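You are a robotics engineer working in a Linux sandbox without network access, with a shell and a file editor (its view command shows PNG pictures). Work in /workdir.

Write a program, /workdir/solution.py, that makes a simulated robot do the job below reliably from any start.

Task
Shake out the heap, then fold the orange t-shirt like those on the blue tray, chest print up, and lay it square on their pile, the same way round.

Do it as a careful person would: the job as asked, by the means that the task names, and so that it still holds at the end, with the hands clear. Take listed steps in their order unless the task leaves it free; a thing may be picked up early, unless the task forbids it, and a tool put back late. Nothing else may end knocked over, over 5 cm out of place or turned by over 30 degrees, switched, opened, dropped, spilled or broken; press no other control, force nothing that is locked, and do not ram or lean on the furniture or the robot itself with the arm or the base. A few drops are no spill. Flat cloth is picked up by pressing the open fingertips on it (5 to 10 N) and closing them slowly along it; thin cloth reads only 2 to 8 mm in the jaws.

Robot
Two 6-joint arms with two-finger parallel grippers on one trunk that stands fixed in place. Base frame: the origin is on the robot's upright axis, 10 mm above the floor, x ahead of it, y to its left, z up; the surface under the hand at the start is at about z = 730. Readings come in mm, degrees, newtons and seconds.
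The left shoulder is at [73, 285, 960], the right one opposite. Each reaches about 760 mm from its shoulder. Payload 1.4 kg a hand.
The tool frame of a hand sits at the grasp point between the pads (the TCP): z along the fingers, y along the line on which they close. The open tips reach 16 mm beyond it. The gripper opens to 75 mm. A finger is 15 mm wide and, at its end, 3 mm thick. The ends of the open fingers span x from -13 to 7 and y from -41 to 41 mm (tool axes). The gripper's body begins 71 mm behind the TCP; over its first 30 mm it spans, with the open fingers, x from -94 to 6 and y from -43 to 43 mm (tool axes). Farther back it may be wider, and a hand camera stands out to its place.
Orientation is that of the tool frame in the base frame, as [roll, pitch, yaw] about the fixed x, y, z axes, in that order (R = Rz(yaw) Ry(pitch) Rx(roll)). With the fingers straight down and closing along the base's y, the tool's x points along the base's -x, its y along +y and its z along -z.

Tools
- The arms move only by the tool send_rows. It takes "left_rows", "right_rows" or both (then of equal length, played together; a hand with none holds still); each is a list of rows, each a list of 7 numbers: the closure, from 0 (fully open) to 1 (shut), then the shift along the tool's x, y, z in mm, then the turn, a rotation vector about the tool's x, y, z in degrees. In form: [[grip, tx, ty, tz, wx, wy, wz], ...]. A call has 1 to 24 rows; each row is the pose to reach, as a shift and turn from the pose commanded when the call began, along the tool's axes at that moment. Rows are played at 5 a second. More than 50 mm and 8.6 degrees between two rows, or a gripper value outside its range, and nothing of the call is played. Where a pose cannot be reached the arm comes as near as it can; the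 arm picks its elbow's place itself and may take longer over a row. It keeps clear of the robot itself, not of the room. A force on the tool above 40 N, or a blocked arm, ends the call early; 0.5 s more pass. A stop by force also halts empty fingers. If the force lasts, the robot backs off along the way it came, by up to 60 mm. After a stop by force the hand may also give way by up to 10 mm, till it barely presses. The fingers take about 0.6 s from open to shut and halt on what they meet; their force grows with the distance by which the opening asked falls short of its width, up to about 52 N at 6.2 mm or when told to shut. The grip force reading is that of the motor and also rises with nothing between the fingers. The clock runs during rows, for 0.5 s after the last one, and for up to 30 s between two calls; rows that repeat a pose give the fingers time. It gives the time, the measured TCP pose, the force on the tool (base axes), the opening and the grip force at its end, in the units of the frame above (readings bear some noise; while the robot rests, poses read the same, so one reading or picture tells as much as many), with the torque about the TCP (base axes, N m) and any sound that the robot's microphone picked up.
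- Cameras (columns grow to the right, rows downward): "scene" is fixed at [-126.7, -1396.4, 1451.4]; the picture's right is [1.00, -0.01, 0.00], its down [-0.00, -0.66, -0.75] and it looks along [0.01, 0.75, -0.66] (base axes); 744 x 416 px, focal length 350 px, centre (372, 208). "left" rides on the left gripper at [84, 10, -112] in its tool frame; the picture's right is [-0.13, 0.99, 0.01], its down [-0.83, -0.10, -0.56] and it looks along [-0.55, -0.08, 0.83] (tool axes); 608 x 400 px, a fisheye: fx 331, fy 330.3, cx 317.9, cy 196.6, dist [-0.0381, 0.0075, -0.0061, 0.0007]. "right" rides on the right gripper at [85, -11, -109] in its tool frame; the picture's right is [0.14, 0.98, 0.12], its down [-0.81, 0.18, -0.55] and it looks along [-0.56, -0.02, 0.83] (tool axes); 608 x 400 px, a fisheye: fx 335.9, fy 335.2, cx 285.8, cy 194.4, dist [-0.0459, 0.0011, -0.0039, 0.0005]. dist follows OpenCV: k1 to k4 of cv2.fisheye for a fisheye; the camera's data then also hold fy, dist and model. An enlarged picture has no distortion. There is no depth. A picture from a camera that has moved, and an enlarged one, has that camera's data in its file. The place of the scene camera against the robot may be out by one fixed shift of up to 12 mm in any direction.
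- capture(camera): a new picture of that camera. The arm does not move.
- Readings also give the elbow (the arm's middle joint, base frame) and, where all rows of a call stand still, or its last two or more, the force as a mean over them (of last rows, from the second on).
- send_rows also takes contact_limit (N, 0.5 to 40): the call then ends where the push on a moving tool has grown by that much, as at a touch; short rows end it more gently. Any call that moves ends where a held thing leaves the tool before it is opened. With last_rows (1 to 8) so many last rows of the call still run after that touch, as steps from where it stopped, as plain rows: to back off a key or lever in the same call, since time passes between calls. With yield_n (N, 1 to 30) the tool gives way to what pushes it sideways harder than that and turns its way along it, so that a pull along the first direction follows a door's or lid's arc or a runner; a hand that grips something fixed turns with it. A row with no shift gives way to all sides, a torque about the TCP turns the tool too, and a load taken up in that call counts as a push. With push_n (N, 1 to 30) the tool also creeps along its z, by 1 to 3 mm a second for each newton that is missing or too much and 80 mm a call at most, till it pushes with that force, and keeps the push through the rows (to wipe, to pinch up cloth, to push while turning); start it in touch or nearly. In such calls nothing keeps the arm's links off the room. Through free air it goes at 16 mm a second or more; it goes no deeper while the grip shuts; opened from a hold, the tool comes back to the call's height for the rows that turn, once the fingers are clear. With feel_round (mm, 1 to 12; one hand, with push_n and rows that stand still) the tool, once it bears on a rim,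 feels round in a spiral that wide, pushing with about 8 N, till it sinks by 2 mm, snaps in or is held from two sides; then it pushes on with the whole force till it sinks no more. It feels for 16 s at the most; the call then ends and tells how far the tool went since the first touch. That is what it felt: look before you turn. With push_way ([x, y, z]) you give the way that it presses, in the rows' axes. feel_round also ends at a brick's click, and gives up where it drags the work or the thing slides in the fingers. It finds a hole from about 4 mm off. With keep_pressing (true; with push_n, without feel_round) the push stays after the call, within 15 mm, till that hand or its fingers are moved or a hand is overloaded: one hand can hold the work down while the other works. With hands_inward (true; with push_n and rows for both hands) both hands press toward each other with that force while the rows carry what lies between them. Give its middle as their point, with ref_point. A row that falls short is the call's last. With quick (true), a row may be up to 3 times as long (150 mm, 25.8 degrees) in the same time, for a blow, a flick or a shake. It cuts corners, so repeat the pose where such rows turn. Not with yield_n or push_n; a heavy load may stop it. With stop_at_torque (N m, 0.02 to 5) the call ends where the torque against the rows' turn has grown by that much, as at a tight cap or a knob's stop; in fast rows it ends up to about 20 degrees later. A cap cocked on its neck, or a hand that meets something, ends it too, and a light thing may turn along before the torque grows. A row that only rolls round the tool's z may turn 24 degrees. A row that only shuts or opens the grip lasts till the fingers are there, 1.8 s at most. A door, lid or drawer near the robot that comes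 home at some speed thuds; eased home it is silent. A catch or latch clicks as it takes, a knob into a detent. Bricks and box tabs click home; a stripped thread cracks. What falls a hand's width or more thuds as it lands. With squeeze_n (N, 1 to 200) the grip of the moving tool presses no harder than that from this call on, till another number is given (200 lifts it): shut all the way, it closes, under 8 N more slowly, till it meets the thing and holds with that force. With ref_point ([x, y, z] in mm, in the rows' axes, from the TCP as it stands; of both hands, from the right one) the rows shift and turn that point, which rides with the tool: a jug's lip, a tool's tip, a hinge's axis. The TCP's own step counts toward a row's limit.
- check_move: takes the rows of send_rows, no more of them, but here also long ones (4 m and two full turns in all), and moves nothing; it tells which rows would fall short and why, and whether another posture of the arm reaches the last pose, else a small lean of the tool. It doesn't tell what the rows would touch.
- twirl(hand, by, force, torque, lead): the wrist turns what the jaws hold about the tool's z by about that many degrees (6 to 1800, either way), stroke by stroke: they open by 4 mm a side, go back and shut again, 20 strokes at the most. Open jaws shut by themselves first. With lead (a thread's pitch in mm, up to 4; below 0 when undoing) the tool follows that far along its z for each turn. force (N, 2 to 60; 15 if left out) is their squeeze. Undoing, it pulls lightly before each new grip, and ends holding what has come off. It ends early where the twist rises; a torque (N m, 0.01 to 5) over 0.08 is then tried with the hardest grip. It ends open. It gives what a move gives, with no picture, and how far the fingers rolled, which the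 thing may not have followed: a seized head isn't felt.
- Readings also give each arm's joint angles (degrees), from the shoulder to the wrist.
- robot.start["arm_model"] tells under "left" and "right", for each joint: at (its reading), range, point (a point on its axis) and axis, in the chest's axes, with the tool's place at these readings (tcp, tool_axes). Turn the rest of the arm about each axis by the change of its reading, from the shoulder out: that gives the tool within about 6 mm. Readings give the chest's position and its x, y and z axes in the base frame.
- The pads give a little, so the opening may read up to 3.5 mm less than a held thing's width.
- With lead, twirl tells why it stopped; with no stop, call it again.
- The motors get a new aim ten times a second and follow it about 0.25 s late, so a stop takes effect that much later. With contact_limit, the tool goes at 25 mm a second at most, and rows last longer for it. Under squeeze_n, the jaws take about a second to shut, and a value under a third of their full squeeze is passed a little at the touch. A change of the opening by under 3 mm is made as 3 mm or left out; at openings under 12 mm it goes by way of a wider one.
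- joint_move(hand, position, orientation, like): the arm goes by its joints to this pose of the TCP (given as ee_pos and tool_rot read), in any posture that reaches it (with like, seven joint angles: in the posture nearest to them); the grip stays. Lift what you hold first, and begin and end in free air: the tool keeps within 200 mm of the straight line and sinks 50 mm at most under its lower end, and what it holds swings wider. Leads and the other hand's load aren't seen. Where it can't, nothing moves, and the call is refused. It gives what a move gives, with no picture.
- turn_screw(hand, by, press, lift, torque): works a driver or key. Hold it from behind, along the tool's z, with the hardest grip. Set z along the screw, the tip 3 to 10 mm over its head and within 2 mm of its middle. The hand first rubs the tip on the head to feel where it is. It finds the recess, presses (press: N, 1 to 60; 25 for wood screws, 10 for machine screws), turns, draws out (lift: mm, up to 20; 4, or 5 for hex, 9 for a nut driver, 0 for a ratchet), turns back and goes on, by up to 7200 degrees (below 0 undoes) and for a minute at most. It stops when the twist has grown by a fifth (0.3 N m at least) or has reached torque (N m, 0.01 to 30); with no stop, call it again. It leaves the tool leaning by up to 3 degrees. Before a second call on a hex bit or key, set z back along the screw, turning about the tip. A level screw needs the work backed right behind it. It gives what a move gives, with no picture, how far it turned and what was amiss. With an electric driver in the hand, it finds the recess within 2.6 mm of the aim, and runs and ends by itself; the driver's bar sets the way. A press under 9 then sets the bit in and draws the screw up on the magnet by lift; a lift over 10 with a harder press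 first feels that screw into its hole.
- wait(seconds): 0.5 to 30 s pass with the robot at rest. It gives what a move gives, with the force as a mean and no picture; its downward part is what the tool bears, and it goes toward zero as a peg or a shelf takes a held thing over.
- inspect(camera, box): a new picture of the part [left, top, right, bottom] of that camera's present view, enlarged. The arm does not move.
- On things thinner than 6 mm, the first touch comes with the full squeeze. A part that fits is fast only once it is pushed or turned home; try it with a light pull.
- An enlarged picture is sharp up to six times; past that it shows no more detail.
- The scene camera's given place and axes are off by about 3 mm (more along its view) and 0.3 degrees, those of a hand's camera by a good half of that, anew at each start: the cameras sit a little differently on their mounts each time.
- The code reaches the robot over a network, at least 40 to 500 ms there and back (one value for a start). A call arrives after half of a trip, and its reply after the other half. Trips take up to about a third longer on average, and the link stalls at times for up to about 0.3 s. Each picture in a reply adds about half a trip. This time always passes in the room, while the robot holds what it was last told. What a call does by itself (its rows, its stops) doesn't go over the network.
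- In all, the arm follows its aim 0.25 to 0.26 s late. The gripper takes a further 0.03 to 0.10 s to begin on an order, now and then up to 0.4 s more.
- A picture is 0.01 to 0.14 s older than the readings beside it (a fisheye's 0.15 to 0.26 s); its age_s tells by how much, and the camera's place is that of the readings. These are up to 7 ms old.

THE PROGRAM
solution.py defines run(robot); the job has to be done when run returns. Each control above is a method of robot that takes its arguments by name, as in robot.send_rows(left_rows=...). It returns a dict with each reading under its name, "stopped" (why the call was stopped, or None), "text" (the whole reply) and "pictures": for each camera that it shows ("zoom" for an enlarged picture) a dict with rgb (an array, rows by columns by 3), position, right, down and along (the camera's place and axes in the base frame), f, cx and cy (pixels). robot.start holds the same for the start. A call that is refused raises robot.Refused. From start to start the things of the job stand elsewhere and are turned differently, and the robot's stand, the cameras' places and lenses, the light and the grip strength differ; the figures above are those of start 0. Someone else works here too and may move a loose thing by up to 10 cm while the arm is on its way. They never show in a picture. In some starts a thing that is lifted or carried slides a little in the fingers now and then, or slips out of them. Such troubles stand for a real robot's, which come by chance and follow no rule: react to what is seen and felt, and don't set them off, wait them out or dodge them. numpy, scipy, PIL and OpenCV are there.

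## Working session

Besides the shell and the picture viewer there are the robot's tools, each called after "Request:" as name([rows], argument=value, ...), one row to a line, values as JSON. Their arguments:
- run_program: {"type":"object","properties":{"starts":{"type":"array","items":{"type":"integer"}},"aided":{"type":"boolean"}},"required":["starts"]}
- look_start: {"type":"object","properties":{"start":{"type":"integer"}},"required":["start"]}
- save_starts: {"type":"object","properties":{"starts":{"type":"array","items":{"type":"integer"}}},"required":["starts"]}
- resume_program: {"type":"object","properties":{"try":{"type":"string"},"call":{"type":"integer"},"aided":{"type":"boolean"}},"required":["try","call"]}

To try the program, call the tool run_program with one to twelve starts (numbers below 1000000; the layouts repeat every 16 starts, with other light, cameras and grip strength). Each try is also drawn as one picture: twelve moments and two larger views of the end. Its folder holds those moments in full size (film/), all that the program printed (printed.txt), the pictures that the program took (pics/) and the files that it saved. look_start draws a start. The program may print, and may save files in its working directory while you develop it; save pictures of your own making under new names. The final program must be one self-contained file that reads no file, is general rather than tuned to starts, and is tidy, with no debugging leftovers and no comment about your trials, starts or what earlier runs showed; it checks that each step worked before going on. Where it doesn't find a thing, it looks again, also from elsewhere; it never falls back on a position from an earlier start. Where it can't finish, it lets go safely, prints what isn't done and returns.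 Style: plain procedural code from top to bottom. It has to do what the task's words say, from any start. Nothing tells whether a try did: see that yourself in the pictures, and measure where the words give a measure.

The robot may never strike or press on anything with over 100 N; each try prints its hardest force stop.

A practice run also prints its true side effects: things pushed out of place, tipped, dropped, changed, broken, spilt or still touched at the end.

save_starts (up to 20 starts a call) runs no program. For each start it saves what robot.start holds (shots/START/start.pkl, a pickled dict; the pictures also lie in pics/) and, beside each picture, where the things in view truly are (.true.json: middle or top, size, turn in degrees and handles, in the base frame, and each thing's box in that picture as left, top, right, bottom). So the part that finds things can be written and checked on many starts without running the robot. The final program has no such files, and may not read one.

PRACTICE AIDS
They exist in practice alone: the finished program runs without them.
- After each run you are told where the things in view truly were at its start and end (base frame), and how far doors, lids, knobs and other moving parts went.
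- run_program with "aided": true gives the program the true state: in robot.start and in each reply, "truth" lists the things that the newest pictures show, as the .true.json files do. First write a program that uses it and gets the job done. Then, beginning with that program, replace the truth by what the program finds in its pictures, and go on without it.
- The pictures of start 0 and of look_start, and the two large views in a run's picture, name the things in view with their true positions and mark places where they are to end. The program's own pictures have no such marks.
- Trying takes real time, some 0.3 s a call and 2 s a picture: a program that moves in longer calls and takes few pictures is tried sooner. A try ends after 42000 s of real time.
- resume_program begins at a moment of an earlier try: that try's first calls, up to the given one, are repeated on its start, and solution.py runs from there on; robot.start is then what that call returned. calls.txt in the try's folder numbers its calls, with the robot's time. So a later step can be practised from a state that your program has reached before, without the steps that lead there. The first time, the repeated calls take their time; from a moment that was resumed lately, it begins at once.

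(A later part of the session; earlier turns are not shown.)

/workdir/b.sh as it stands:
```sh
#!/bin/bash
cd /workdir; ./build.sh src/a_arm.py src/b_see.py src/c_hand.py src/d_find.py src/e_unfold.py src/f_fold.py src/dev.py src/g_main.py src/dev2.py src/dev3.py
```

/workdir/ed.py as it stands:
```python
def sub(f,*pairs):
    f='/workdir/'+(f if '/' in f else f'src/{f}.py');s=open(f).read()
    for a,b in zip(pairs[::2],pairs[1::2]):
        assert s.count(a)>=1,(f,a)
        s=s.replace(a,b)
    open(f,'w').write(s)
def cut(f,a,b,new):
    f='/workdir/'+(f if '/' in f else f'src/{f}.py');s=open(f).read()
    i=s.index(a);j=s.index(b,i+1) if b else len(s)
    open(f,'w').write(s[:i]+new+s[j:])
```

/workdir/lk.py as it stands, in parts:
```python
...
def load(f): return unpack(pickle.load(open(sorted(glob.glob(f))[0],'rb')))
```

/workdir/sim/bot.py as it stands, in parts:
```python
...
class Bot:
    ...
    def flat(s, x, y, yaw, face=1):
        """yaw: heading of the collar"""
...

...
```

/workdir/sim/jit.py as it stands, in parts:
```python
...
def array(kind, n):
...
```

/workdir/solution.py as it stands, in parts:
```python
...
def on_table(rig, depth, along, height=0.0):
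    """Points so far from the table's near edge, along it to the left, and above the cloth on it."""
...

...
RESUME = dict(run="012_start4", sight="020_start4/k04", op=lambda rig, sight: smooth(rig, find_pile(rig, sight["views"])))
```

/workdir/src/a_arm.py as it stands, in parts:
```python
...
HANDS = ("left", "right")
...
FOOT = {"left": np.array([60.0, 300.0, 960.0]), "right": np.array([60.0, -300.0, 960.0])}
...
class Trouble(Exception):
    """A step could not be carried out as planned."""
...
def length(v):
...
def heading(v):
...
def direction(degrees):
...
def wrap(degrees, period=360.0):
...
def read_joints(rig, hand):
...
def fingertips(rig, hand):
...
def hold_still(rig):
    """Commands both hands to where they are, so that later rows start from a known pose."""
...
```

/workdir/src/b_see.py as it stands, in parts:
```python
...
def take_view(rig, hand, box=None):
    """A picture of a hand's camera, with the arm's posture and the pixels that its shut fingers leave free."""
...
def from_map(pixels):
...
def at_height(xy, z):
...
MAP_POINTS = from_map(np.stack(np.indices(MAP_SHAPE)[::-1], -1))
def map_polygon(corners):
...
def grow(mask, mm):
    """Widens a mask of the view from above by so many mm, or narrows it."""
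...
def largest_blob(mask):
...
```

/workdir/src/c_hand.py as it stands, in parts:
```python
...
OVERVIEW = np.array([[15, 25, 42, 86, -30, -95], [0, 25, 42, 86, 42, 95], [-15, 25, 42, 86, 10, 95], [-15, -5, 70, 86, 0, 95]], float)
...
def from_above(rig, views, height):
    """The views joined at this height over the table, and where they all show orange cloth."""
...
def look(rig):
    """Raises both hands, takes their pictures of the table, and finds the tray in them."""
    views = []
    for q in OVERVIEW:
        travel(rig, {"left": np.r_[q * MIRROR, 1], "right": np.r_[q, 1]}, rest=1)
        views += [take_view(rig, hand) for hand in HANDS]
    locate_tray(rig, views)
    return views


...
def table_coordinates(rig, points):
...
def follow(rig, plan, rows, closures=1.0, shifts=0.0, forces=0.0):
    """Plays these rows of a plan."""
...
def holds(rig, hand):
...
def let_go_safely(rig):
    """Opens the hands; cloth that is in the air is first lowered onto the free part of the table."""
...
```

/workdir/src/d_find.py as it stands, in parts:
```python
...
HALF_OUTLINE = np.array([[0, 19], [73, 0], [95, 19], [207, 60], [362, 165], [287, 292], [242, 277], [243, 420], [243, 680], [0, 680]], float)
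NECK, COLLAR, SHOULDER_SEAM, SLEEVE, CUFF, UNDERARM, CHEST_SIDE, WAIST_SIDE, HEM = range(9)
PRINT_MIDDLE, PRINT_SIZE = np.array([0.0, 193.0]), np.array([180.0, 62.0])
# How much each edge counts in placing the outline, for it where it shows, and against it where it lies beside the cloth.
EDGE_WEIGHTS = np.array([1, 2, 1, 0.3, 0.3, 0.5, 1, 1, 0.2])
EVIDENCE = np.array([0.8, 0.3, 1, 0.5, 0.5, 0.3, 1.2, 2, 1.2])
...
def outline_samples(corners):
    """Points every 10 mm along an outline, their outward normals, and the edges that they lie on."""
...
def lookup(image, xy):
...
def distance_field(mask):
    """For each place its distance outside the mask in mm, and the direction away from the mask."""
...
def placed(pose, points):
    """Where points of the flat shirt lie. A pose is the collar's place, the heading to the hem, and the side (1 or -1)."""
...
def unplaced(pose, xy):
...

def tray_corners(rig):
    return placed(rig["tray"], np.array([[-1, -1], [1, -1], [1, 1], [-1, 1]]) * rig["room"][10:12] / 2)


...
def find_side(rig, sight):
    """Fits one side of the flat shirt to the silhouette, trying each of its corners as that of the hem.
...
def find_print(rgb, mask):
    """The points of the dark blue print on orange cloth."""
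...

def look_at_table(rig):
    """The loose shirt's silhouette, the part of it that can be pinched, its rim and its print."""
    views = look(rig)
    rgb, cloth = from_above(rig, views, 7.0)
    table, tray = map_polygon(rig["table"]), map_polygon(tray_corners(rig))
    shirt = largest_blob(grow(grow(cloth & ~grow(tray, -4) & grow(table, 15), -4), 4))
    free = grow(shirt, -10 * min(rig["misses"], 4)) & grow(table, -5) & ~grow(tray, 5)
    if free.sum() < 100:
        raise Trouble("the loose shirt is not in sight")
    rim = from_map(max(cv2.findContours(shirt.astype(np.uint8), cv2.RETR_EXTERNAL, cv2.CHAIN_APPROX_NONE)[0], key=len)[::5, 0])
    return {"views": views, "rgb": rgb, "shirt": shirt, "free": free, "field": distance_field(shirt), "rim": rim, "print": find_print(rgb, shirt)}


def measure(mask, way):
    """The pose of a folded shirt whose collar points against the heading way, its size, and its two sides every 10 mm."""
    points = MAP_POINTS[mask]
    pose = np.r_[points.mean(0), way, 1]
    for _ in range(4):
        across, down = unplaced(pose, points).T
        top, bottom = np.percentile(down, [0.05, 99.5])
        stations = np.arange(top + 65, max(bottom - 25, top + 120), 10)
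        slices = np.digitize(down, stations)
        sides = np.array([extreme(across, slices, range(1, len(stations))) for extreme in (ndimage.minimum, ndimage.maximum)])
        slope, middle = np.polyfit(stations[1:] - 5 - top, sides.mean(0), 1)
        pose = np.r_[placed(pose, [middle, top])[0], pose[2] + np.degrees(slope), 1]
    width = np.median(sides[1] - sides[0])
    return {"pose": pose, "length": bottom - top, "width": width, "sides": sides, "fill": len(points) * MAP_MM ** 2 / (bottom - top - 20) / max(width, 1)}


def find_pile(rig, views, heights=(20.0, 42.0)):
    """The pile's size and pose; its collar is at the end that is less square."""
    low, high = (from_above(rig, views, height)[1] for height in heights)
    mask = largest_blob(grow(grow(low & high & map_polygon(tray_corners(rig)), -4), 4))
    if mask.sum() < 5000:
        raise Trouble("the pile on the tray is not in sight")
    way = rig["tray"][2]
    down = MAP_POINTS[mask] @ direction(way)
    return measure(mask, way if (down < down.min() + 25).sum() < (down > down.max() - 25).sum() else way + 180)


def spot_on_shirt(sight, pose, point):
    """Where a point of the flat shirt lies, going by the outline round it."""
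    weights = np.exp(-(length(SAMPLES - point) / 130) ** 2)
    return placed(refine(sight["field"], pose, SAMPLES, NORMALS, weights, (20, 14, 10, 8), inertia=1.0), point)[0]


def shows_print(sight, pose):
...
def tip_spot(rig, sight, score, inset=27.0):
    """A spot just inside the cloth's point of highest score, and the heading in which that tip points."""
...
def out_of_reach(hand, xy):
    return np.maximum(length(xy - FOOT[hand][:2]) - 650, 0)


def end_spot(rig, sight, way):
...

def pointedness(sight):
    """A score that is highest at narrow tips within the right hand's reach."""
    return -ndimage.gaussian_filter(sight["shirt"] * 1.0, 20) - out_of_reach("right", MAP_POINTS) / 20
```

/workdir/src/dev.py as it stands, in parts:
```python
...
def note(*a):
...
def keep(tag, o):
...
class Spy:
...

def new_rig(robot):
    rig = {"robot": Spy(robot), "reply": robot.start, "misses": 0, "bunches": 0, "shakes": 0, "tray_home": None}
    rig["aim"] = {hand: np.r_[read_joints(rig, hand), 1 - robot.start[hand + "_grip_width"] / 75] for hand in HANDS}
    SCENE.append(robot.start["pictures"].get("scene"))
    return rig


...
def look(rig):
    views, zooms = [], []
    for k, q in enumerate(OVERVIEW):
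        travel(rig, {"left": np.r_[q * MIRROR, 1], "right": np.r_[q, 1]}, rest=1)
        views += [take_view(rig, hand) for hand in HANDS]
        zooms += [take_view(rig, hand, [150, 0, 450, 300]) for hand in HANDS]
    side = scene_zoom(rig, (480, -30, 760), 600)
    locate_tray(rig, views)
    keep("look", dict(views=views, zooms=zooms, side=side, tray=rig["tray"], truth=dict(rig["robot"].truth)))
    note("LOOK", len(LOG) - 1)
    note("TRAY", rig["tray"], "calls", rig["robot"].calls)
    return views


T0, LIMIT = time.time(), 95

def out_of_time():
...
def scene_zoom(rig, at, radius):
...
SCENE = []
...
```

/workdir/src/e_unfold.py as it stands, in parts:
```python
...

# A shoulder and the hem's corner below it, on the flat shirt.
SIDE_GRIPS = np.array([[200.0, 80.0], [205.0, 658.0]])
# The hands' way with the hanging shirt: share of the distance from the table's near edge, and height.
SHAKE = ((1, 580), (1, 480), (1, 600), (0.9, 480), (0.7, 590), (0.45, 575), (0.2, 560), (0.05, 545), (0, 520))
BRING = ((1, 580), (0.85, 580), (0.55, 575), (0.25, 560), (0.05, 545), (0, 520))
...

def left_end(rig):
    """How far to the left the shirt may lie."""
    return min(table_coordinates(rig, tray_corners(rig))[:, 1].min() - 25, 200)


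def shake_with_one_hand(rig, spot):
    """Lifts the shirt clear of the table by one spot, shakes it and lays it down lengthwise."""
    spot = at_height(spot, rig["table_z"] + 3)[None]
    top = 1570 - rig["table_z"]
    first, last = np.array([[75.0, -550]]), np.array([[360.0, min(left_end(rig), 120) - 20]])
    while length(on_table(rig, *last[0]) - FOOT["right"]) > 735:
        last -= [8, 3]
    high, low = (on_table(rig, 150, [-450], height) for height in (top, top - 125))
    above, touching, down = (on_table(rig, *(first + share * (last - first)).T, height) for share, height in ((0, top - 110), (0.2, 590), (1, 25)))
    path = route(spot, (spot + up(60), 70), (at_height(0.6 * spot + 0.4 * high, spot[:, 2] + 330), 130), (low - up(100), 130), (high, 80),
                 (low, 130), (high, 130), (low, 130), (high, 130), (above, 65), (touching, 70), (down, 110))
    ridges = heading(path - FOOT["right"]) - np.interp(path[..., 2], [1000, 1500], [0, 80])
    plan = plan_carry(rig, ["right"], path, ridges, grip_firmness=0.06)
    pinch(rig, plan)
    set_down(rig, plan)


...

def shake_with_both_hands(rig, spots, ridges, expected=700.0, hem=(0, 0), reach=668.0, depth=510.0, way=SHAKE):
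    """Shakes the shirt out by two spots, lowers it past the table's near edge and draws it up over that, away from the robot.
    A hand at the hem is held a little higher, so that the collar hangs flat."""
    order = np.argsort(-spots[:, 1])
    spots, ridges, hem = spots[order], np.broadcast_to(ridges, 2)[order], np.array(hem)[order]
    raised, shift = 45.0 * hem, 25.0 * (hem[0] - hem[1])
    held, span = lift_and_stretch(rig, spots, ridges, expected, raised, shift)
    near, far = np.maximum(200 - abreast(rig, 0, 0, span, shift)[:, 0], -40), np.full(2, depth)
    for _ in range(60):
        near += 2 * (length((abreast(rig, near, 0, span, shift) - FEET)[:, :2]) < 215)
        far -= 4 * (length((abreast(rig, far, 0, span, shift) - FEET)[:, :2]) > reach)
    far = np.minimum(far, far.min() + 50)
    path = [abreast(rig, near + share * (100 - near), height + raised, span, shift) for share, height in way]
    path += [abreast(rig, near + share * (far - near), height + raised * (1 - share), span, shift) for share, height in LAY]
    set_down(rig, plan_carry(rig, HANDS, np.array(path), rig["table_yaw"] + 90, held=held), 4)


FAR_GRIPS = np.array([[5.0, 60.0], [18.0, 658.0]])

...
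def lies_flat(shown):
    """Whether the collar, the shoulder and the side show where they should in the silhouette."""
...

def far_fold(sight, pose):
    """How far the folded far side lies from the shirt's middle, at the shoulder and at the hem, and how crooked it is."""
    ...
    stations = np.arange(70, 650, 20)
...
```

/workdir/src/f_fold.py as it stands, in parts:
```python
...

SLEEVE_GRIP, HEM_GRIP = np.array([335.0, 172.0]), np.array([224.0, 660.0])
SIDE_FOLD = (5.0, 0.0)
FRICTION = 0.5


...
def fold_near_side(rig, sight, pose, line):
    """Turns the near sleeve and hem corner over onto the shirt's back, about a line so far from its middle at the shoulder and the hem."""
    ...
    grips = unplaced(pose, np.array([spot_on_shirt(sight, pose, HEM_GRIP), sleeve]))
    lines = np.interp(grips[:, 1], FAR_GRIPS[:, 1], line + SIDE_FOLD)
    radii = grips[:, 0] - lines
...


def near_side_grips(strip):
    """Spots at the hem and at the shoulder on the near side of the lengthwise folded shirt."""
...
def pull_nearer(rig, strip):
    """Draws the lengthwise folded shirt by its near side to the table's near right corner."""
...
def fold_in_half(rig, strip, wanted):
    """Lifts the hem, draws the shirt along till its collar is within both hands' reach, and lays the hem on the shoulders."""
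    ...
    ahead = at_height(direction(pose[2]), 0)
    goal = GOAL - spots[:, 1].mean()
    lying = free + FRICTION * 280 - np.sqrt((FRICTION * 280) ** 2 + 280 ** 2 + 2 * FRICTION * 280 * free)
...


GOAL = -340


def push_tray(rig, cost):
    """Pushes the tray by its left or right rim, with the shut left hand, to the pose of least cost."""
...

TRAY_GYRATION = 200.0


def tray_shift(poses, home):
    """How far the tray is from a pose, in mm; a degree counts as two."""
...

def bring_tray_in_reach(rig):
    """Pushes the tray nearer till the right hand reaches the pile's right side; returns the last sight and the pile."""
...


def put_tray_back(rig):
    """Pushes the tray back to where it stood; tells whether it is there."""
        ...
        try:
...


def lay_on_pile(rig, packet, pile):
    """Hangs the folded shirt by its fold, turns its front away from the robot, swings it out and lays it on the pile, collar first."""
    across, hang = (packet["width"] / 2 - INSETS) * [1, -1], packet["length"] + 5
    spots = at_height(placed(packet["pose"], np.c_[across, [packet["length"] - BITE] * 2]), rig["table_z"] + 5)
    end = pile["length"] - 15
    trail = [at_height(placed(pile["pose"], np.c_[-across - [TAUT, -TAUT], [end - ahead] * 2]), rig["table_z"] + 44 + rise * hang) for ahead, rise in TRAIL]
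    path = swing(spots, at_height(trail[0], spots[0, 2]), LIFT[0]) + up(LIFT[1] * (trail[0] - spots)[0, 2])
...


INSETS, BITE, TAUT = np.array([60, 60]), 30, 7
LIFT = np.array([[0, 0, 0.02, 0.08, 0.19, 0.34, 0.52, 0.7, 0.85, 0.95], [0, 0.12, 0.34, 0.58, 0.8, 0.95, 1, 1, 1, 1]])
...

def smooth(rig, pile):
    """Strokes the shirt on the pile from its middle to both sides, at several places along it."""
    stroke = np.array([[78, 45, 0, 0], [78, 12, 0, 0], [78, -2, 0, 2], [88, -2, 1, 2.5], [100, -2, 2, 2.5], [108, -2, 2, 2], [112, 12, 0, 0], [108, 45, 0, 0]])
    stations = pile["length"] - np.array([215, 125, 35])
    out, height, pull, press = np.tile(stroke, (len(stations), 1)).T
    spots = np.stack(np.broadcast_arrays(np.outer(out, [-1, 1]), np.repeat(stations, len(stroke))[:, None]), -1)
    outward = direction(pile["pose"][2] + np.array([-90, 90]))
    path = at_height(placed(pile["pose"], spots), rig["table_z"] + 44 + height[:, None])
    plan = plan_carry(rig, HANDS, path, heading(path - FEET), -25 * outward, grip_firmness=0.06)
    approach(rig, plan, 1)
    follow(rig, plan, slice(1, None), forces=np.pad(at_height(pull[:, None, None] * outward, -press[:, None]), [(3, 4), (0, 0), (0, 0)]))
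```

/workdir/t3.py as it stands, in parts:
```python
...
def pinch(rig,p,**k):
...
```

```bash
cd /workdir && export OMP_NUM_THREADS=1 && python - <<'E'
from ed import *
sub('c_hand','''    for q in OVERVIEW:
''','''    for q in OVERVIEW + rig["misses"] % 3 * np.array([-4, -5, 6, 0, 0, 0]):
''','''"""Raises both hands, takes their pictures of the table, and finds the tray in them."""''','''"""Raises both hands, takes their pictures of the table (from other places after a miss), and finds the tray in them."""''')
sub('dev','for k, q in enumerate(OVERVIEW):','for k, q in enumerate(OVERVIEW + rig["misses"] % 3 * np.array([-4, -5, 6, 0, 0, 0])):',
'''        zooms += [take_view(rig, hand, [150, 0, 450, 300]) for hand in HANDS]
    side = scene_zoom(rig, (480, -30, 760), 600)''','''        zooms += [take_view(rig, hand, [150, 0, 450, 300]) for hand in ZOOMS.get(NOW[0], ())]
    side = scene_zoom(rig, (480, -30, 760), 600)''',
'T0, LIMIT =','ZOOMS, NOW = {"smoothed": ["left"]}, ["heap"]\nT0, LIMIT =')
sub('d_find','''def tray_corners(rig):
    return placed(rig["tray"], np''','''def tray_corners(rig, poses=None):
    return placed(rig["tray"] if poses is None else poses, np''')
cut('d_find','def look_at_table','def measure','''def find_shirt(rig, views):
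    """The silhouette of the shirt on the table, the part of it that can be pinched, its rim and its print; or None."""
    rgb, cloth = from_above(rig, views, 7.0)
    table, tray = map_polygon(rig["table"]), map_polygon(tray_corners(rig))
    shirt = largest_blob(grow(grow(cloth & ~grow(tray, -4) & grow(table, 15), -4), 4))
    free = grow(shirt, -8 * min(rig["misses"], 3)) & grow(table, -5) & ~grow(tray, 5)
    if (free & ~grow(tray, 45)).sum() < 200:
        return None
    rim = from_map(max(cv2.findContours(shirt.astype(np.uint8), cv2.RETR_EXTERNAL, cv2.CHAIN_APPROX_NONE)[0], key=len)[::5, 0])
    return {"shirt": shirt, "free": free, "field": distance_field(shirt), "rim": rim, "print": find_print(rgb, shirt)}


''')
cut('d_find','def find_pile','def spot_on_shirt','''def find_pile(rig, views):
    """The pile's size, pose and print, and the tray's pose; the collar is at the end that is less square."""
    rgb, cloth = from_above(rig, views, PILE_HEIGHT - 2)
    mask = largest_blob(grow(grow(cloth & from_above(rig, views, 20.0)[1] & map_polygon(tray_corners(rig)), -4), 4))
    if mask.sum() < 5000:
        raise Trouble("the pile on the tray is not in sight")
    way = rig["tray"][2]
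    down = MAP_POINTS[mask] @ direction(way)
    pile = measure(mask, way if (down < down.min() + 25).sum() < (down > down.max() - 25).sum() else way + 180)
    return {**pile, "print": unplaced(pile["pose"], find_print(rgb, mask)), "tray": rig["tray"]}


def pile_pose(rig):
    """The pose of the pile, which goes along with the tray."""
    pose, tray = rig["pile"]["pose"], rig["pile"]["tray"]
    return np.r_[placed(rig["tray"], unplaced(tray, pose[:2]))[0], pose[2] + rig["tray"][2] - tray[2], 1]


def lies_square(rig, views):
    """Whether nothing sticks out over the pile's edges, and the whole print shows over that of the shirt below."""
    pile, pose = rig["pile"], pile_pose(rig)
    rgb, cloth = from_above(rig, views, PILE_HEIGHT + 10)
    stack = largest_blob(grow(grow(cloth & grow(map_polygon(tray_corners(rig)), 100), -4), 4))
    letters = unplaced(pose, find_print(rgb, stack))
    if len(letters) <= 0.6 * len(pile["print"]):
        return False
    across, down = unplaced(pose, MAP_POINTS[stack]).T
    overhangs = np.array([-across.min(), across.max(), -down.min(), down.max()]) - [pile["width"] / 2, pile["width"] / 2, 0, pile["length"]]
    shift = letters.mean(0) - pile["print"].mean(0)
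    slant = np.degrees(np.polyfit(*letters.T, 1)[0] - np.polyfit(*pile["print"].T, 1)[0])
    note("SQUARE", overhangs, shift, slant.round(1), len(letters), len(pile["print"]), letters.std(0), pile["print"].std(0))
    return overhangs.max() < 24 and np.abs(shift).max() < 24 and abs(slant) < 8


''')
sub('d_find','PRINT_MIDDLE, PRINT_SIZE = np.array([0.0, 193.0]), np.array([180.0, 62.0])\n','PRINT_MIDDLE, PRINT_SIZE = np.array([0.0, 193.0]), np.array([180.0, 62.0])\nPILE_HEIGHT = 44.0\n',
'''def pointedness(sight):''','''def hem_spot(rig, sight, pose):
    return tip_spot(rig, sight, -length(MAP_POINTS - placed(pose, HALF_OUTLINE[HEM] + [70, 90])[0]))


def shoulder_spot(rig, sight, pose):
    spots = MAP_POINTS[sight["free"]]
    outside = np.maximum(lookup(sight["field"], spots)[:, 0], lookup(distance_field(map_polygon(rig["table"])), spots)[:, 0])
    costs = length(spots - spot_on_shirt(sight, pose, SHOULDER_GRIP)) + 3 * out_of_reach("right", spots) + 10 * np.maximum(outside + 17, 0)
    return spots[np.argmin(costs)]


def pointedness(sight):''','PILE_HEIGHT = 44.0\n','''PILE_HEIGHT = 44.0
# Where the flat shirt is pinched; the places for folding the far side are measured from the fold.
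SHOULDER_GRIP, SLEEVE_GRIP, HEM_GRIP = np.array([[200.0, 80.0], [335.0, 172.0], [224.0, 660.0]])
FAR_GRIPS = np.array([[5.0, 60.0], [18.0, 658.0]])
''')
cut('e_unfold',"# A shoulder and the hem's","# The hands' way",'')
cut('e_unfold','FAR_GRIPS = np','def far_fold','''def lies_flat(pose, shown):
    """Whether the shirt lies along the table with its collar to the right, and its near side shows from the collar to the hem."""
    parts = [shown[NECK:SLEEVE].mean() > 0.5, shown[SLEEVE:CHEST_SIDE].mean() > 0.25, shown[CHEST_SIDE:HEM].mean() > 0.6, shown[HEM] > 0.4]
    return pose[3] > 0 and abs(wrap(pose[2] - 90)) < 25 and all(parts)


def shake_again(rig, sight, state):
    """Makes the shake that suits how the shirt lies, and tells how it should lie then:
    in a long "bunch", "spread" from two hands, or on its front with the far side "folded" in."""
    rig["shakes"] = rig["shakes"] + 1 if state in ("spread", "folded") else 0
    rig["bunches"] = rig["bunches"] + 1 if state == "bunch" else 0
    ends = np.array([end_spot(rig, sight, rig["table_yaw"] + way) for way in (63, -117)])
    spot = ends[1] if state in ("bunch", "packet") else tip_spot(rig, sight, pointedness(sight))
    if state == "bunch" and length(ends[0, :2] - ends[1, :2]) > 570 - 30 * rig["bunches"]:
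        shake_with_both_hands(rig, ends, ends[:, 2])
        return "spread"
    if rig["shakes"]:
        pose, shown = find_side(rig, sight)
        hem, shoulder = hem_spot(rig, sight, pose)[:2], shoulder_spot(rig, sight, pose)
        note("FIT", round(shown @ EVIDENCE, 1), pose, (shown * 100).round(), len(sight["print"]), shows_print(sight, pose), unplaced(pose, np.array([hem, shoulder])).ravel())
        if lies_flat(pose, shown) and shows_print(sight, pose) and rig["shakes"] < 10:
            places = FAR_GRIPS + [rig["size"][1] / 2, 0]
            spots = np.array([spot_on_shirt(sight, pose, place) for place in places])
            shake_with_both_hands(rig, spots, pose[2], length(places[1] - places[0]), (0, 1), 725, 478.0, BRING)
            return "folded"
        promising = pose[3] > 0 and shown @ EVIDENCE > 4.4 and hem[1] > shoulder[1] + 40 and out_of_reach("left", hem) < 15
        if promising and length(hem - shoulder) > 420 and rig["shakes"] < (10 if lies_flat(pose, shown) else 5):
            shake_with_both_hands(rig, np.array([shoulder, hem]), heading(hem - shoulder), length(HEM_GRIP - SHOULDER_GRIP), (0, 1), 700)
            return "spread"
        if out_of_reach("right", hem) < 15:
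            spot = hem
    shake_with_one_hand(rig, spot)
    return "bunch"


''')
sub('e_unfold','''def left_end(rig):
    """How far to the left the shirt may lie."""
    return min(table_coordinates(rig, tray_corners(rig))[:, 1].min() - 25, 200)''','''def free_length(rig, poses=None):
    """The length of the table to the right of the tray."""
    return table_coordinates(rig, tray_corners(rig, poses))[..., 1].min(-1) - rig["room"][2]


def left_end(rig):
    """How far to the left the shirt may lie."""
    return min(rig["room"][2] + free_length(rig) - 25, 200)''')
cut('f_fold','def bring_tray_in_reach','def put_tray_back','''def pile_distance(rig, poses):
    """How far the right hand has to reach to the pile's right side."""
    shoulder = unplaced(rig["tray"], placed(pile_pose(rig), [105, 35]))
    return length(placed(poses, shoulder)[..., 0, :] - FOOT["right"][:2])


def shift_tray(rig, lack):
    """Pushes the tray just so far as is needed, and remembers where it stood."""
    if rig["tray_home"] is None:
        rig["tray_home"] = rig["tray"]
    push_tray(rig, lambda poses: np.maximum(lack(poses), 0) + 0.1 * tray_shift(poses, rig["tray_home"]))


''')
sub('f_fold','''GOAL = -340


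''','','goal = GOAL -','goal = COLLAR_Y -','''TRAY_GYRATION = 200.0


''','','''SLEEVE_GRIP, HEM_GRIP = np.array([335.0, 172.0]), np.array([224.0, 660.0])
SIDE_FOLD = (5.0, 0.0)
FRICTION = 0.5
''','''# Friction of cloth on the table, the y where both hands reach the collar, and the tray's radius of gyration.
FRICTION, COLLAR_Y, TRAY_GYRATION = 0.5, -340.0, 200.0
# The way to the pile: shares of the turn and of the height, then distance beyond the place of release and share of the shirt's length.
LIFT = np.array([[0, 0, 0.02, 0.08, 0.19, 0.34, 0.52, 0.7, 0.85, 0.95], [0, 0.12, 0.34, 0.58, 0.8, 0.95, 1, 1, 1, 1]])
TRAIL = ((125, 1.17), (155, 1.17), (196, 1.17), (250, 1.18), (285, 1.18), (270, 1.03), (225, 0.76), (158, 0.53), (86, 0.33), (26, 0.17), (0, 0.05))
# Turn, tilt and side of the left and the right hand at four stations of that way.
FLIP = np.array([[0, 42, -12, -6, 3, -12], [0, 35, 15, 0, -8, 15], [0, 35, 65, 10, -8, 70], [5, 35, 40, 35, 20, 55]])
''','line + SIDE_FOLD','line + [5, 0]')
cut('f_fold','INSETS, BITE, TAUT =','def smooth','')
sub('f_fold','def lay_on_pile(rig, packet, pile):','def lay_on_pile(rig, packet):','''    across, hang = (packet["width"] / 2 - INSETS)''','''    pile, across, hang = rig["pile"], (packet["width"] / 2 - 60)''','(packet["width"] / 2 - 60) * [1, -1]','(packet["width"] / 2 - 60) * np.array([1, -1])','- BITE]','- 30]','[TAUT, -TAUT]','[7, -7]','rig["table_z"] + 44','rig["table_z"] + PILE_HEIGHT',
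'def smooth(rig, pile):','def smooth(rig):','''[88, -2, 1, 2.5], [100, -2, 2, 2.5], [108, -2, 2, 2], [112, 12, 0, 0], [108, 45, 0, 0]])
    stations = pile["length"] -''','''[90, -2, 1, 2.5], [104, -2, 2, 2.5], [115, -2, 2, 2], [119, 12, 0, 0], [115, 45, 0, 0]])
    pose, stations = pile_pose(rig), rig["pile"]["length"] -''','''    outward = direction(pile["pose"][2] + np.array([-90, 90]))
    path = at_height(placed(pile["pose"], spots)''','''    outward = direction(pose[2] + np.array([-90, 90]))
    path = at_height(placed(pose, spots)''')
sub('e_unfold','def shake_with_one_hand(rig, spot):','def shake_with_one_hand(rig, spot, height=3.0, **how):','''    spot = at_height(spot, rig["table_z"] + 3)[None]''','''    spot = at_height(spot, rig["table_z"] + height)[None]''','''grip_firmness=0.06)
    pinch(rig, plan)''','''grip_firmness=0.06)
    pinch(rig, plan, **how)''')
E
cat > src/g_main.py <<'E'


# ---------------------------------------------------------------- the job

MOST_STEPS, STEPS_FOR_A_NEW_START = 90, 22


def is_neat(shape, size):
    """Whether a folded shirt has this length and width, straight sides and full corners."""
    note("NEAT", shape["pose"], round(shape["length"]), round(shape["width"]), round(shape["fill"], 3), shape["sides"][:, ::4].round().ravel())
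    sides = shape["sides"]
    return (abs(shape["length"] - size[0]) < 0.05 * size[0] and abs(shape["width"] - size[1]) < 20 and np.ptp(sides) < size[1] + 26
            and np.abs(sides - np.median(sides, 1)[:, None]).max() < 14 and shape["fill"] > 0.92)


def step_on_table(rig, views, sight, state):
    """Makes the next fold if the last step came out well, else shakes the shirt out. Returns the state that should follow."""
    wanted, width = rig["size"]
    if state == "folded":
        pose, shown = find_side(rig, sight)
        far, crooked = far_fold(sight, pose)
        note("FAR", pose, (shown * 100).round(), far, crooked, len(sight["print"]))
        if lies_flat(pose, shown) and len(sight["print"]) < 100 and np.abs(far - width / 2).max() < FAR_TOLERANCE and crooked < 0.6 * FAR_TOLERANCE:
            rig["way"] = pose[2]
            fold_near_side(rig, sight, pose, width + 0.4 * (far.mean() - width / 2) - far)
            return "strip"
    if state == "strip":
        strip = measure(sight["shirt"], rig["way"])
        grips = near_side_grips(strip)
        if not is_neat(strip, (HALF_OUTLINE[HEM, 1], width)):
            shake_with_both_hands(rig, grips, rig["way"], length(grips[0] - grips[1]), (1, 0), 700)
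            return "spread"
        if grips[:, 0].max() > 400:
            pull_nearer(rig, strip)
            return "strip"
        fold_in_half(rig, strip, wanted)
        return "packet"
    if state == "packet" and is_neat(measure(sight["shirt"], rig["way"]), (wanted - 13, width)):
        rig["pile"] = find_pile(rig, views)
        if pile_distance(rig, rig["tray"]) > 722:
            shift_tray(rig, lambda poses: pile_distance(rig, poses) - 700)
            return "packet"
        rig["carried"] = True
        lay_on_pile(rig, measure(sight["shirt"], rig["way"]))
        return "laid"
    if state == "bunch" and free_length(rig) < 695 - 15 * rig["bunches"]:
        rig["bunches"] += 1
        shift_tray(rig, lambda poses: 725 - free_length(rig, poses))
        return "bunch"
    return shake_again(rig, sight, state)


def next_step(rig, state, steps_left):
    """Looks at how things lie and makes one step. Returns the state that should follow."""
    views = look(rig)
    if "pile" not in rig:
        rig["pile"] = find_pile(rig, views)
        rig["size"] = rig["pile"]["length"], rig["pile"]["width"] - 4
        note("PILE", rig["pile"]["pose"], rig["size"])
    sight = find_shirt(rig, views)
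    if sight is not None:
        return step_on_table(rig, views, sight, state)
    if not rig["carried"]:
        raise Trouble("the loose shirt is not in sight")
    if state == "laid":
        smooth(rig)
        return "smoothed"
    if lies_square(rig, views):
        if state != "smoothed":
            raise Trouble("the loose shirt is not in sight")
        return "done"
    if steps_left < STEPS_FOR_A_NEW_START:
        return "askew"
    shake_with_one_hand(rig, placed(pile_pose(rig), [60, rig["size"][0] - 90])[0], PILE_HEIGHT + 8, opening=30, force=4)
    return "bunch"


def job(rig, state="heap"):
    """Goes from step to step till the shirt lies on the pile; returns the last state."""
    for steps_left in range(MOST_STEPS, 0, -1):
        try:
            state = next_step(rig, state, steps_left)
            rig["misses"] = 0
        except Trouble as trouble:
            print("Trying again:", trouble)
            rig["misses"] += 1
            lifted = any(holds(rig, hand) and fingertips(rig, hand)[2] > rig["table_z"] + 40 for hand in HANDS)
            if (lifted or rig["misses"] > 1) and state not in ("laid", "smoothed"):
                state = "heap"
            let_go_safely(rig)
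        if state in ("done", "askew") or rig["misses"] > 6:
            break
    return state


def run(robot):
    rig = {"robot": robot, "reply": robot.start, "misses": 0, "bunches": 0, "shakes": 0, "tray_home": None, "carried": False}
    rig["aim"] = {hand: np.r_[read_joints(rig, hand), 1 - robot.start[hand + "_grip_width"] / 75] for hand in HANDS}
    try:
        hold_still(rig)
        survey(rig)
    except Trouble as trouble:
        print(f"Not done: the shirt is untouched, because {trouble}.")
        return
    state = job(rig)
    if not put_tray_back(rig):
        print("Not done: the tray is not back in its place.")
    if state == "done":
        print("The shirt is folded and lies on the pile.")
    elif state in ("laid", "smoothed", "askew"):
        print("Not done: the shirt is on the pile, but not smooth and square on it.")
    else:
        print("Not done: the shirt is not folded and laid on the pile.")
E
cat > src/dev2.py <<'E'


FAR_TOLERANCE = 45
strict_is_neat, plain_next_step, plain_run, plain_survey, plain_job = is_neat, next_step, run, survey, job


def is_neat(shape, size):
    note("STRICT", strict_is_neat(shape, size))
    return abs(shape["length"] - size[0]) < 60 and abs(shape["width"] - size[1]) < 45


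def next_step(rig, state, steps_left):
    if out_of_time():
        look(rig)
        return "askew"
    NOW[0] = state
    note("STATE", state, rig["tray_home"], "calls", rig["robot"].calls)
    try:
        return plain_next_step(rig, state, steps_left if REDO else 0)
    except Trouble as t:
        note("TROUBLE", t)
        raise


def survey(rig):
    if rig["robot"].start["clock"] < 1:
        plain_survey(rig)
        return keep("rig", rig)
    old = pickle.load(open(f"/workdir/runs/{RESUME['run']}/k00_rig.pkl", "rb"))
    rig.update({k: old[k] for k in ("errors", "room", "table", "tray", "table_z", "table_yaw")})
    SCENE[0] = pickle.load(open(f"/workdir/shots/{int(RESUME['run'].split('start')[1]) % 16}/start.pkl", "rb"))["pictures"]["scene"]
    for hand in HANDS:
        if rig["aim"][hand][6] > 0.75:
            rig["aim"][hand][6] = 1
    if RESUME.get("slid"):
        rig["tray_home"] = rig["tray"]
    if "pile" in RESUME:
        rig["pile"] = find_pile(rig, saved_look(rig, RESUME["pile"]))
        rig["size"] = rig["pile"]["length"], rig["pile"]["width"] - 4
    rig.update(RESUME.get("rig", {}))
    keep("rig", rig)


def saved_look(rig, name):
    k = unpack(pickle.load(open("/workdir/runs/" + name + "_look.pkl", "rb")))
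    rig["tray"] = k["tray"]
    return k["views"]


def job(rig):
    if rig["robot"].start["clock"] < 1:
        state = plain_job(rig)
    elif "op" in RESUME:
        state = RESUME["op"](rig, saved_look(rig, RESUME["sight"]))
        NOW[0] = "smoothed"
        look(rig)
    else:
        state = plain_job(rig, RESUME["state"])
    note("END", state)
    return state


def run(robot):
    plain_run(Spy(robot))


def unpack(o):
    if isinstance(o, dict):
        return {k: unpack(v) for k, v in o.items()}
    if isinstance(o, list):
        return [unpack(v) for v in o]
    if isinstance(o, tuple) and len(o) == 3 and isinstance(o[0], str) and o[0] == "png":
        return cv2.imdecode(o[1], -1).astype(o[2])
    return o
E
cat > src/dev3.py <<'E'
REDO = False
SNAPS = {}
LIMIT = 150
E
./b.sh; cat hires.py lk.py; grep -n "hem" old/src_ctx7/g_main.py src/f_fold.py | head -8
```

```text
from lk import *
import solution as S
def hires(k,rig,box=(200,800,-640,200),mm=1.0,h=5):
    X,Y=np.meshgrid(np.arange(box[1],box[0],-mm),np.arange(box[3],box[2],-mm),indexing='ij')
    P=np.dstack([X,Y,X*0+rig['table_z']+h]);rgb=np.zeros(X.shape+(3,),np.uint8);best=np.zeros(X.shape)
    for v,w in [(v,1) for v in k['views']]+[(v,1.3) for v in k['zooms']]:
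        c=S.true_camera(v,rig['errors'][v['hand']]);px=S.project(c,P);f=S.sample(v['free'],px,0)>0
        worth=f*w*(1.3 if v['hand']=='right' else 1)*(c['position'][2]-P[...,2])/S.length(P-c['position']);m=worth>best
        rgb[m]=S.sample(c['rgb'],px)[m];best=np.maximum(best,worth)
    return rgb[...,::-1].copy()
import pickle,cv2,numpy as np,glob
def unpack(o):
    if isinstance(o,dict): return {k:unpack(v) for k,v in o.items()}
    if isinstance(o,list): return [unpack(v) for v in o]
    if isinstance(o,tuple) and len(o)==3 and isinstance(o[0],str) and o[0]=='png': return cv2.imdecode(o[1],-1).astype(o[2])
    return o
def load(f): return unpack(pickle.load(open(sorted(glob.glob(f))[0],'rb')))
old/src_ctx7/g_main.py:14:    """Checks how the last step came out and makes the next one. Returns the state that should follow and the heading from collar to hem."""
src/f_fold.py:27:    """Turns the near sleeve and hem corner over onto the shirt's back, about a line so far from its middle at the shoulder and the hem."""
src/f_fold.py:42:    """Spots at the hem and at the shoulder on the near side of the lengthwise folded shirt."""
src/f_fold.py:49:    hem = on_table(rig, 365 - rig["room"][0], min(35, left_end(rig) - 45), 14)
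src/f_fold.py:50:    shoulder = hem - (length(spots[0] - spots[1]) + 4) * at_height(direction(82), 0)
src/f_fold.py:52:    path = route(spots, (spots + up(12), 20), (np.array([hem, shoulder]), 55))
src/f_fold.py:57:    """Lifts the hem, draws the shirt along till its collar is within both hands' reach, and lays the hem on the shoulders."""
```

```bash
cd /workdir && export OMP_NUM_THREADS=1 && cat > sim/dry.py <<'E'
"""the built solution.py on the local bot, from a flat shirt; catches slips of the dev wrappers"""
from bot import *
os.makedirs('/tmp/dry'+sys.argv[2]+'',exist_ok=True);os.chdir('/tmp/dry'+sys.argv[2]+'');os.system('rm -f /tmp/dry'+sys.argv[2]+'/*')
S=types.ModuleType('S');exec(compile(open('/workdir/solution.py').read(),'solution.py','exec'),S.__dict__)
b=Bot(int(sys.argv[1]));r0=b.rig(S);c=S.on_table(r0,330,(r0['room'][2]+S.left_end(r0))/2);b.flat(c[0],c[1],r0['table_yaw']-90,1)
S.survey=lambda rig:rig.update({k:r0[k] for k in ('errors','room','table','tray','table_z','table_yaw','aim')})
S.MOST_STEPS=int(sys.argv[3]);S.FAR_TOLERANCE=99;S.is_neat=lambda *a:True
getattr(S,'plain_job',S.job).__defaults__=(sys.argv[2],);S.run(b)
E
cd sim; (timeout 560 python dry.py 4 spread 9 > /tmp/d1.txt 2>&1 &) ; timeout 560 python dry.py 7 heap 4 > /tmp/d2.txt 2>&1; sleep 5; tail -5 /tmp/d1.txt /tmp/d2.txt; grep -v "^\[\|^LOOK\|^TRAY" /tmp/dryspread/log.txt /tmp/dryheap/log.txt -h | cut -c1-200
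```

```text
STATE spread None calls 2
STATE heap None calls 2tail: option used in invalid context -- 5
```

```bash
cd /workdir && export OMP_NUM_THREADS=1 && python - <<'E'
from ed import *
cut('dev','def new_rig','def look','')
sub('dev2','''    plain_run(Spy(robot))''','''    SCENE.append(robot.start["pictures"].get("scene"))
    plain_run(Spy(robot))''')
E
./b.sh; cd sim; timeout 560 python dry.py 4 spread 9 > /tmp/d1.txt 2>&1 & cd /workdir/sim; timeout 560 python dry.py 7 heap 4 > /tmp/d2.txt 2>&1; wait; tail -n 5 /tmp/d1.txt /tmp/d2.txt; grep -v "^\[\|^LOOK\|^TRAY" /tmp/dryspread/log.txt /tmp/dryheap/log.txt -h | cut -c1-170
```

```text
==> /tmp/d1.txt <==
Not done: the shirt is not folded and laid on the pile.

==> /tmp/d2.txt <==
Not done: the shirt is not folded and laid on the pile.
STATE spread None calls 2
PILE [675.6 356.6 190.3   1. ] (np.float64(334.7839863149508), np.float64(262.7169831532086))
FIT 6.4 [ 505.4 -606.2   80.4    1. ] [ 98.  94. 100.  95.  81.  63.  99.  85.  28.] 862 True [225.1 629.8 204.1  83.4]
PLAN lift_and_stretch 17 8.0 11 49 [ 388.1   52.3  732.5  318.  -490.   732.5] [77.9 -5.4 -0.  80.9 -4.4 -0. ] [ 337.4   92.9 1357.5  265.9 -548.6 1312.5] [ 79.7 -14.  -6
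PLAN shake_with_both_hands 30 7.0 11 29 [ 334.8   69.4 1357.5  268.5 -525.1 1312.5] [ 79.7 -14.1 -65.6  77.2 -20.3 -56.4] [ 702.5   28.4  758.5  676.  -570.6  758.5] [ 84
STATE spread None calls 20
FIT 6.0 [ 513.7 -628.4   82.4    1. ] [ 98.  47. 100.  98.  75.  62.  98.  82.  14.] 0 False [225.1 623.1 206.6  83.9]
PLAN lift_and_stretch 17 8.0 11 49 [ 372.9   18.9  732.5  320.  -518.   732.5] [74.7 -8.2 -0.  79.3 -6.7 -0. ] [ 337.4   92.9 1357.5  265.9 -548.6 1312.5] [ 79.4 -14.7 -6
PLAN shake_with_both_hands 30 7.0 11 29 [ 334.8   69.4 1357.5  268.5 -525.1 1312.5] [ 79.5 -14.8 -65.4  77.3 -20.6 -56.3] [ 702.5   28.4  758.5  676.  -570.5  758.5] [ 84
STATE spread None calls 38
FIT 5.8 [ 508.1 -627.5   81.3    1. ] [96. 36. 97. 96. 58. 87. 98. 82. 13.] 851 True [224.8 623.  211.6  86.4]
PLAN lift_and_stretch 17 8.0 11 49 [ 380.3   22.5  732.5  312.  -510.   732.5] [75.  -7.1 -0.  79.  -5.9 -0. ] [ 337.4   92.9 1357.5  265.9 -548.6 1312.5] [ 79.4 -14.4 -6
PLAN shake_with_both_hands 30 7.0 11 29 [ 334.8   69.6 1357.5  268.5 -525.3 1312.5] [ 79.4 -14.5 -65.5  77.1 -20.2 -56.4] [ 702.6   28.6  758.5  676.  -570.7  758.5] [ 84
STATE spread None calls 56
FIT 5.9 [ 529.2 -637.    83.5    1. ] [97. 40. 99. 97. 56. 96. 99. 80. 13.] 0 False [206.5 611.1 210.5  87.8]
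PLAN lift_and_stretch 17 8.0 11 49 [ 392.9   -6.5  732.5  330.  -526.   732.5] [73.3 -7.9 -0.  78.6 -6.1 -0. ] [ 337.4   92.9 1357.5  265.9 -548.6 1312.5] [ 79.  -14.6 -6
PLAN shake_with_both_hands 30 7.0 11 29 [ 334.3   65.  1357.5  269.  -520.7 1312.5] [ 79.1 -14.7 -65.5  77.1 -19.9 -56.6] [ 702.1   24.   758.5  676.5 -566.1  758.5] [ 84
STATE spread None calls 74
FIT 6.0 [ 517.9 -628.9   80.7    1. ] [ 98.  42. 100.  99.  68.  84.  98.  83.  16.] 807 True [218.1 619.4 208.3  84.2]
PLAN shake_with_one_hand 38 6.0 15 0 [403.3  17.8 732.5] [27.6  4.1  0. ] [592.5  34.5 757.5] [11.5 24.9 30.8]
STATE bunch None calls 91
PLAN lift_and_stretch 17 8.0 11 49 [ 555.5   46.4  732.5  222.  -491.   732.5] [ 78.1  -7.4  -0.1 -88.1  -5.8   0. ] [ 341.3  127.5 1312.5  256.5 -632.8 1312.5] [  80.4  
PLAN shake_with_both_hands 30 7.0 11 29 [ 338.6  103.2 1312.5  259.2 -608.6 1312.5] [  80.4  -13.5  -56.6 -105.    25.9   62.6] [ 682.5   64.8  758.5  626.9 -649.6  758.5
STATE spread None calls 109
FIT 5.9 [ 303.7 -483.2   33.1    1. ] [ 99.  75. 100. 100.  81.  60.  98.  79.   0.] 851 True [227.1 612.7 205.8  81.9]
PLAN shake_with_one_hand 37 6.0 14 0 [ 267.7 -100.4  732.5] [27.6 -3.9  0. ] [592.5  34.5 757.5] [11.5 24.9 30.7]
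STATE bunch None calls 126
PLAN lift_and_stretch 17 7.0 4 0 [ 594.4   -2.5  732.5  304.1 -544.2  732.5] [23.3 39.3 -0.2 71.3 -4.7 -0. ] [ 340.7  122.3 1312.5  257.1 -627.7 1312.5] [ 72.8  -2.8 -58.
PLAN shake_with_both_hands 30 7.0 11 29 [ 337.    88.6 1312.5  260.8 -593.9 1312.5] [ 72.8  -2.9 -58.8  70.3 -23.6 -54.1] [ 676.9   50.6  758.5  636.5 -635.8  758.5] [ 83
STATE spread None calls 144
FIT 6.0 [362.3 -28.4 315.4  -1. ] [ 99.  97. 100.  87.  91.  50. 100.  79.   8.] 865 True [218.1 591.5 197.1  81.5]
PLAN shake_with_one_hand 37 -13.0 16 0 [ 630.5 -599.   732.5] [-34.6  37.1   0. ] [592.5  34.5 757.5] [11.7 25.  30.5]
END bunch
STATE heap None calls 2
PILE [618.1 375.7 183.2   1. ] (np.float64(334.55694422526034), np.float64(260.6508800561505))
PLAN shake_with_one_hand 38 8.0 15 0 [381.3 111.4 732.8] [37.8 10.4  0. ] [587.1 151.2 757.8] [15.5 39.1 39.4]
STATE bunch None calls 19
PLAN lift_and_stretch 17 8.0 4 0 [ 587.5  117.1  732.8  293.9 -403.6  732.8] [49.9 26.7 -0.2 74.7 -2.3 -0. ] [ 324.9  165.5 1312.8  388.6 -569.5 1312.8] [ 84.7  -8.9 -59.
PLAN shake_with_both_hands 30 8.0 11 29 [ 328.1  128.1 1312.8  385.3 -532.1 1312.8] [ 84.7  -9.  -59.6  86.8 -15.9 -59.7] [ 686.8  159.2  758.8  694.2 -505.3  758.8] [ 94
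STATE spread None calls 37
FIT 5.5 [ 350.8 -403.9   35.6    1. ] [ 98.  43. 100. 100.  74.  61.  96.  70.   0.] 878 True [238.2 607.  205.2  84.2]
PLAN lift_and_stretch 17 7.0 4 0 [ 706.2  142.9  732.8  300.  -188.   732.8] [14.5 44.9 -0.2 44.5 -0.7 -0. ] [ 326.7  144.5 1357.8  382.4 -498.6 1312.8] [ 79.6  -1.2 -68.
PLAN shake_with_both_hands 30 8.0 11 29 [ 328.6  123.1 1357.8  380.6 -477.3 1312.8] [ 79.6  -1.4 -68.3  84.7  -7.5 -59.7] [ 737.   158.5  758.8  741.2 -446.   758.8] [ 95
STATE spread None calls 55
FIT 5.9 [ 578.7 -511.8   82.     1. ] [ 97.  98. 100.  89.  82.  71.  95.  78.   7.] 0 False [219.1 602.9 201.8  80.6]
PLAN lift_and_stretch 17 9.0 11 49 [ 445.1  115.6  732.8  390.  -404.   732.8] [83.9 -3.1 -0.  84.8 -1.9 -0. ] [ 326.7  144.5 1357.8  382.4 -498.6 1312.8] [ 88.2 -15.8 -6
PLAN shake_with_both_hands 30 7.0 11 29 [ 329.   118.3 1357.8  380.2 -472.4 1312.8] [ 88.3 -15.9 -65.7  90.6 -12.8 -58.7] [ 737.5  153.6  758.8  744.8 -440.8  758.8] [ 95
END spread
```

```bash
cd /workdir && export OMP_NUM_THREADS=1 && python - <<'E'
from ed import *
cut('d_find','def hem_spot','def shoulder_spot','''def hem_spot(rig, sight, pose, hand):
    """A spot at the hem's corner, or None if the hand reaches none."""
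    corner, beyond = placed(pose, HALF_OUTLINE[HEM] + [[0, 0], [70, 90]])
    spot = tip_spot(rig, sight, -length(MAP_POINTS - beyond) - 3 * out_of_reach(hand, MAP_POINTS))[:2]
    return spot if length(spot - corner) < 110 and not out_of_reach(hand, spot) > 10 else None


''')
sub('d_find','and not out_of_reach(hand, spot) > 10','and out_of_reach(hand, spot) < 10','FOOT[hand][:2]) - 650, 0)','FOOT[hand][:2]) - 655, 0)')
sub('e_unfold','reach=668.0','reach=660.0','''hem_spot(rig, sight, pose)[:2], shoulder''','''hem_spot(rig, sight, pose, "left"), shoulder''',
'unplaced(pose, np.array([hem, shoulder])).ravel())','unplaced(pose, np.array([shoulder if hem is None else hem, shoulder])).ravel())',
'''and hem[1] > shoulder[1] + 40 and out_of_reach("left", hem) < 15''','''and hem is not None and hem[1] > shoulder[1] + 40''',
'''        if out_of_reach("right", hem) < 15:
            spot = hem
''','''        hem = hem_spot(rig, sight, pose, "right")
        spot = spot if hem is None else hem
''')
sub('sim/dry.py','S.MOST_STEPS','S.HALF_OUTLINE[-2:,1]=645;S.SAMPLES,S.NORMALS,S.EDGES=S.outline_samples(S.HALF_OUTLINE);S.HEM_GRIP[1]=S.FAR_GRIPS[1,1]=625\nS.MOST_STEPS')
E
./b.sh; cd sim; timeout 560 python dry.py 4 spread 9 > /tmp/d1.txt 2>&1;  tail -n 5 /tmp/d1.txt; grep -v "^\[\|^LOOK\|^TRAY" /tmp/dryspread/log.txt -h | cut -c1-150
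```

```text
Not done: the shirt is not folded and laid on the pile.
STATE spread None calls 2
PILE [675.6 356.6 190.3   1. ] (np.float64(334.7839863149508), np.float64(262.7169831532086))
FIT 7.2 [ 504.4 -604.8   80.3    1. ] [ 98.  94. 100.  95.  83.  60.  99.  97.  77.] 862 True [225.1 628.2 203.   81.8]
PLAN lift_and_stretch 17 8.0 11 49 [ 457.7   45.6  732.5  376.7 -521.4  732.5] [79.  -3.  -0.  79.5 -3.7 -0. ] [ 337.    89.1 1357.5  266.3 -544.8 131
PLAN shake_with_both_hands 27 7.0 10 29 [ 337.    89.1 1357.5  266.3 -544.8 1312.5] [ 80.9 -11.8 -65.7  74.  -21.6 -55.7] [ 712.7   47.2  758.5  642. 
STATE folded None calls 21
FAR [ 542.9 -611.8   78.2    1. ] [96. 34. 93. 96. 51. 99. 98. 91. 93.] [119.1  64.4] 10.797366221323244 0
PLAN fold_near_side 20 8.0 4 62 [ 443.4   44.6  732.5  243.9 -355.   732.5] [-101.8    0.1    0.    77.8   -4.4    0. ] [ 564.3   24.5  749.5  660.7 -
STATE strip None calls 37
PLAN pull_nearer 14 9.0 4 0 [ 511.3    6.6  733.5  465.7 -514.   733.5] [-95.1  10.3   0.  -95.1   0.4   0. ] [ 366.6   -5.7  746.5  293.3 -527.2  746
STATE strip None calls 53
PLAN fold_in_half 26 4.0 4 82 [373.3 -12.3 733.5 557.9 -40.8 733.5] [-7.9 32.  -7.  -0.7 27.6 -7. ] [ 318.6 -366.6  761.5  503.2 -395.   761.5] [ -9.5
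STATE packet None calls 70
PLAN push_tray 26 10.0 9 0 [620.7 530.4 731.5] [ 10.8  29.9 -15. ] [669.3 369.2 731.5] [-4.6 28.  -2.1]
STATE packet [514.4 323.    9.8   1. ] calls 87
PLAN push_tray 26 10.0 9 0 [620.7 530.4 731.5] [ 10.8  29.9 -15. ] [669.3 369.2 731.5] [-4.6 28.  -2.1]
STATE packet [514.4 323.    9.8   1. ] calls 104
PLAN push_tray 26 10.0 9 0 [620.7 530.4 731.5] [ 10.8  29.9 -15. ] [669.3 369.2 731.5] [-4.6 28.  -2.1]
STATE packet [514.4 323.    9.8   1. ] calls 121
PLAN push_tray 26 10.0 9 0 [620.7 530.4 731.5] [ 10.8  29.9 -15. ] [669.3 369.2 731.5] [-4.6 28.  -2.1]
STATE packet [514.4 323.    9.8   1. ] calls 138
PLAN push_tray 26 10.0 9 0 [620.7 530.4 731.5] [ 10.8  29.9 -15. ] [669.3 369.2 731.5] [-4.6 28.  -2.1]
END packet
```

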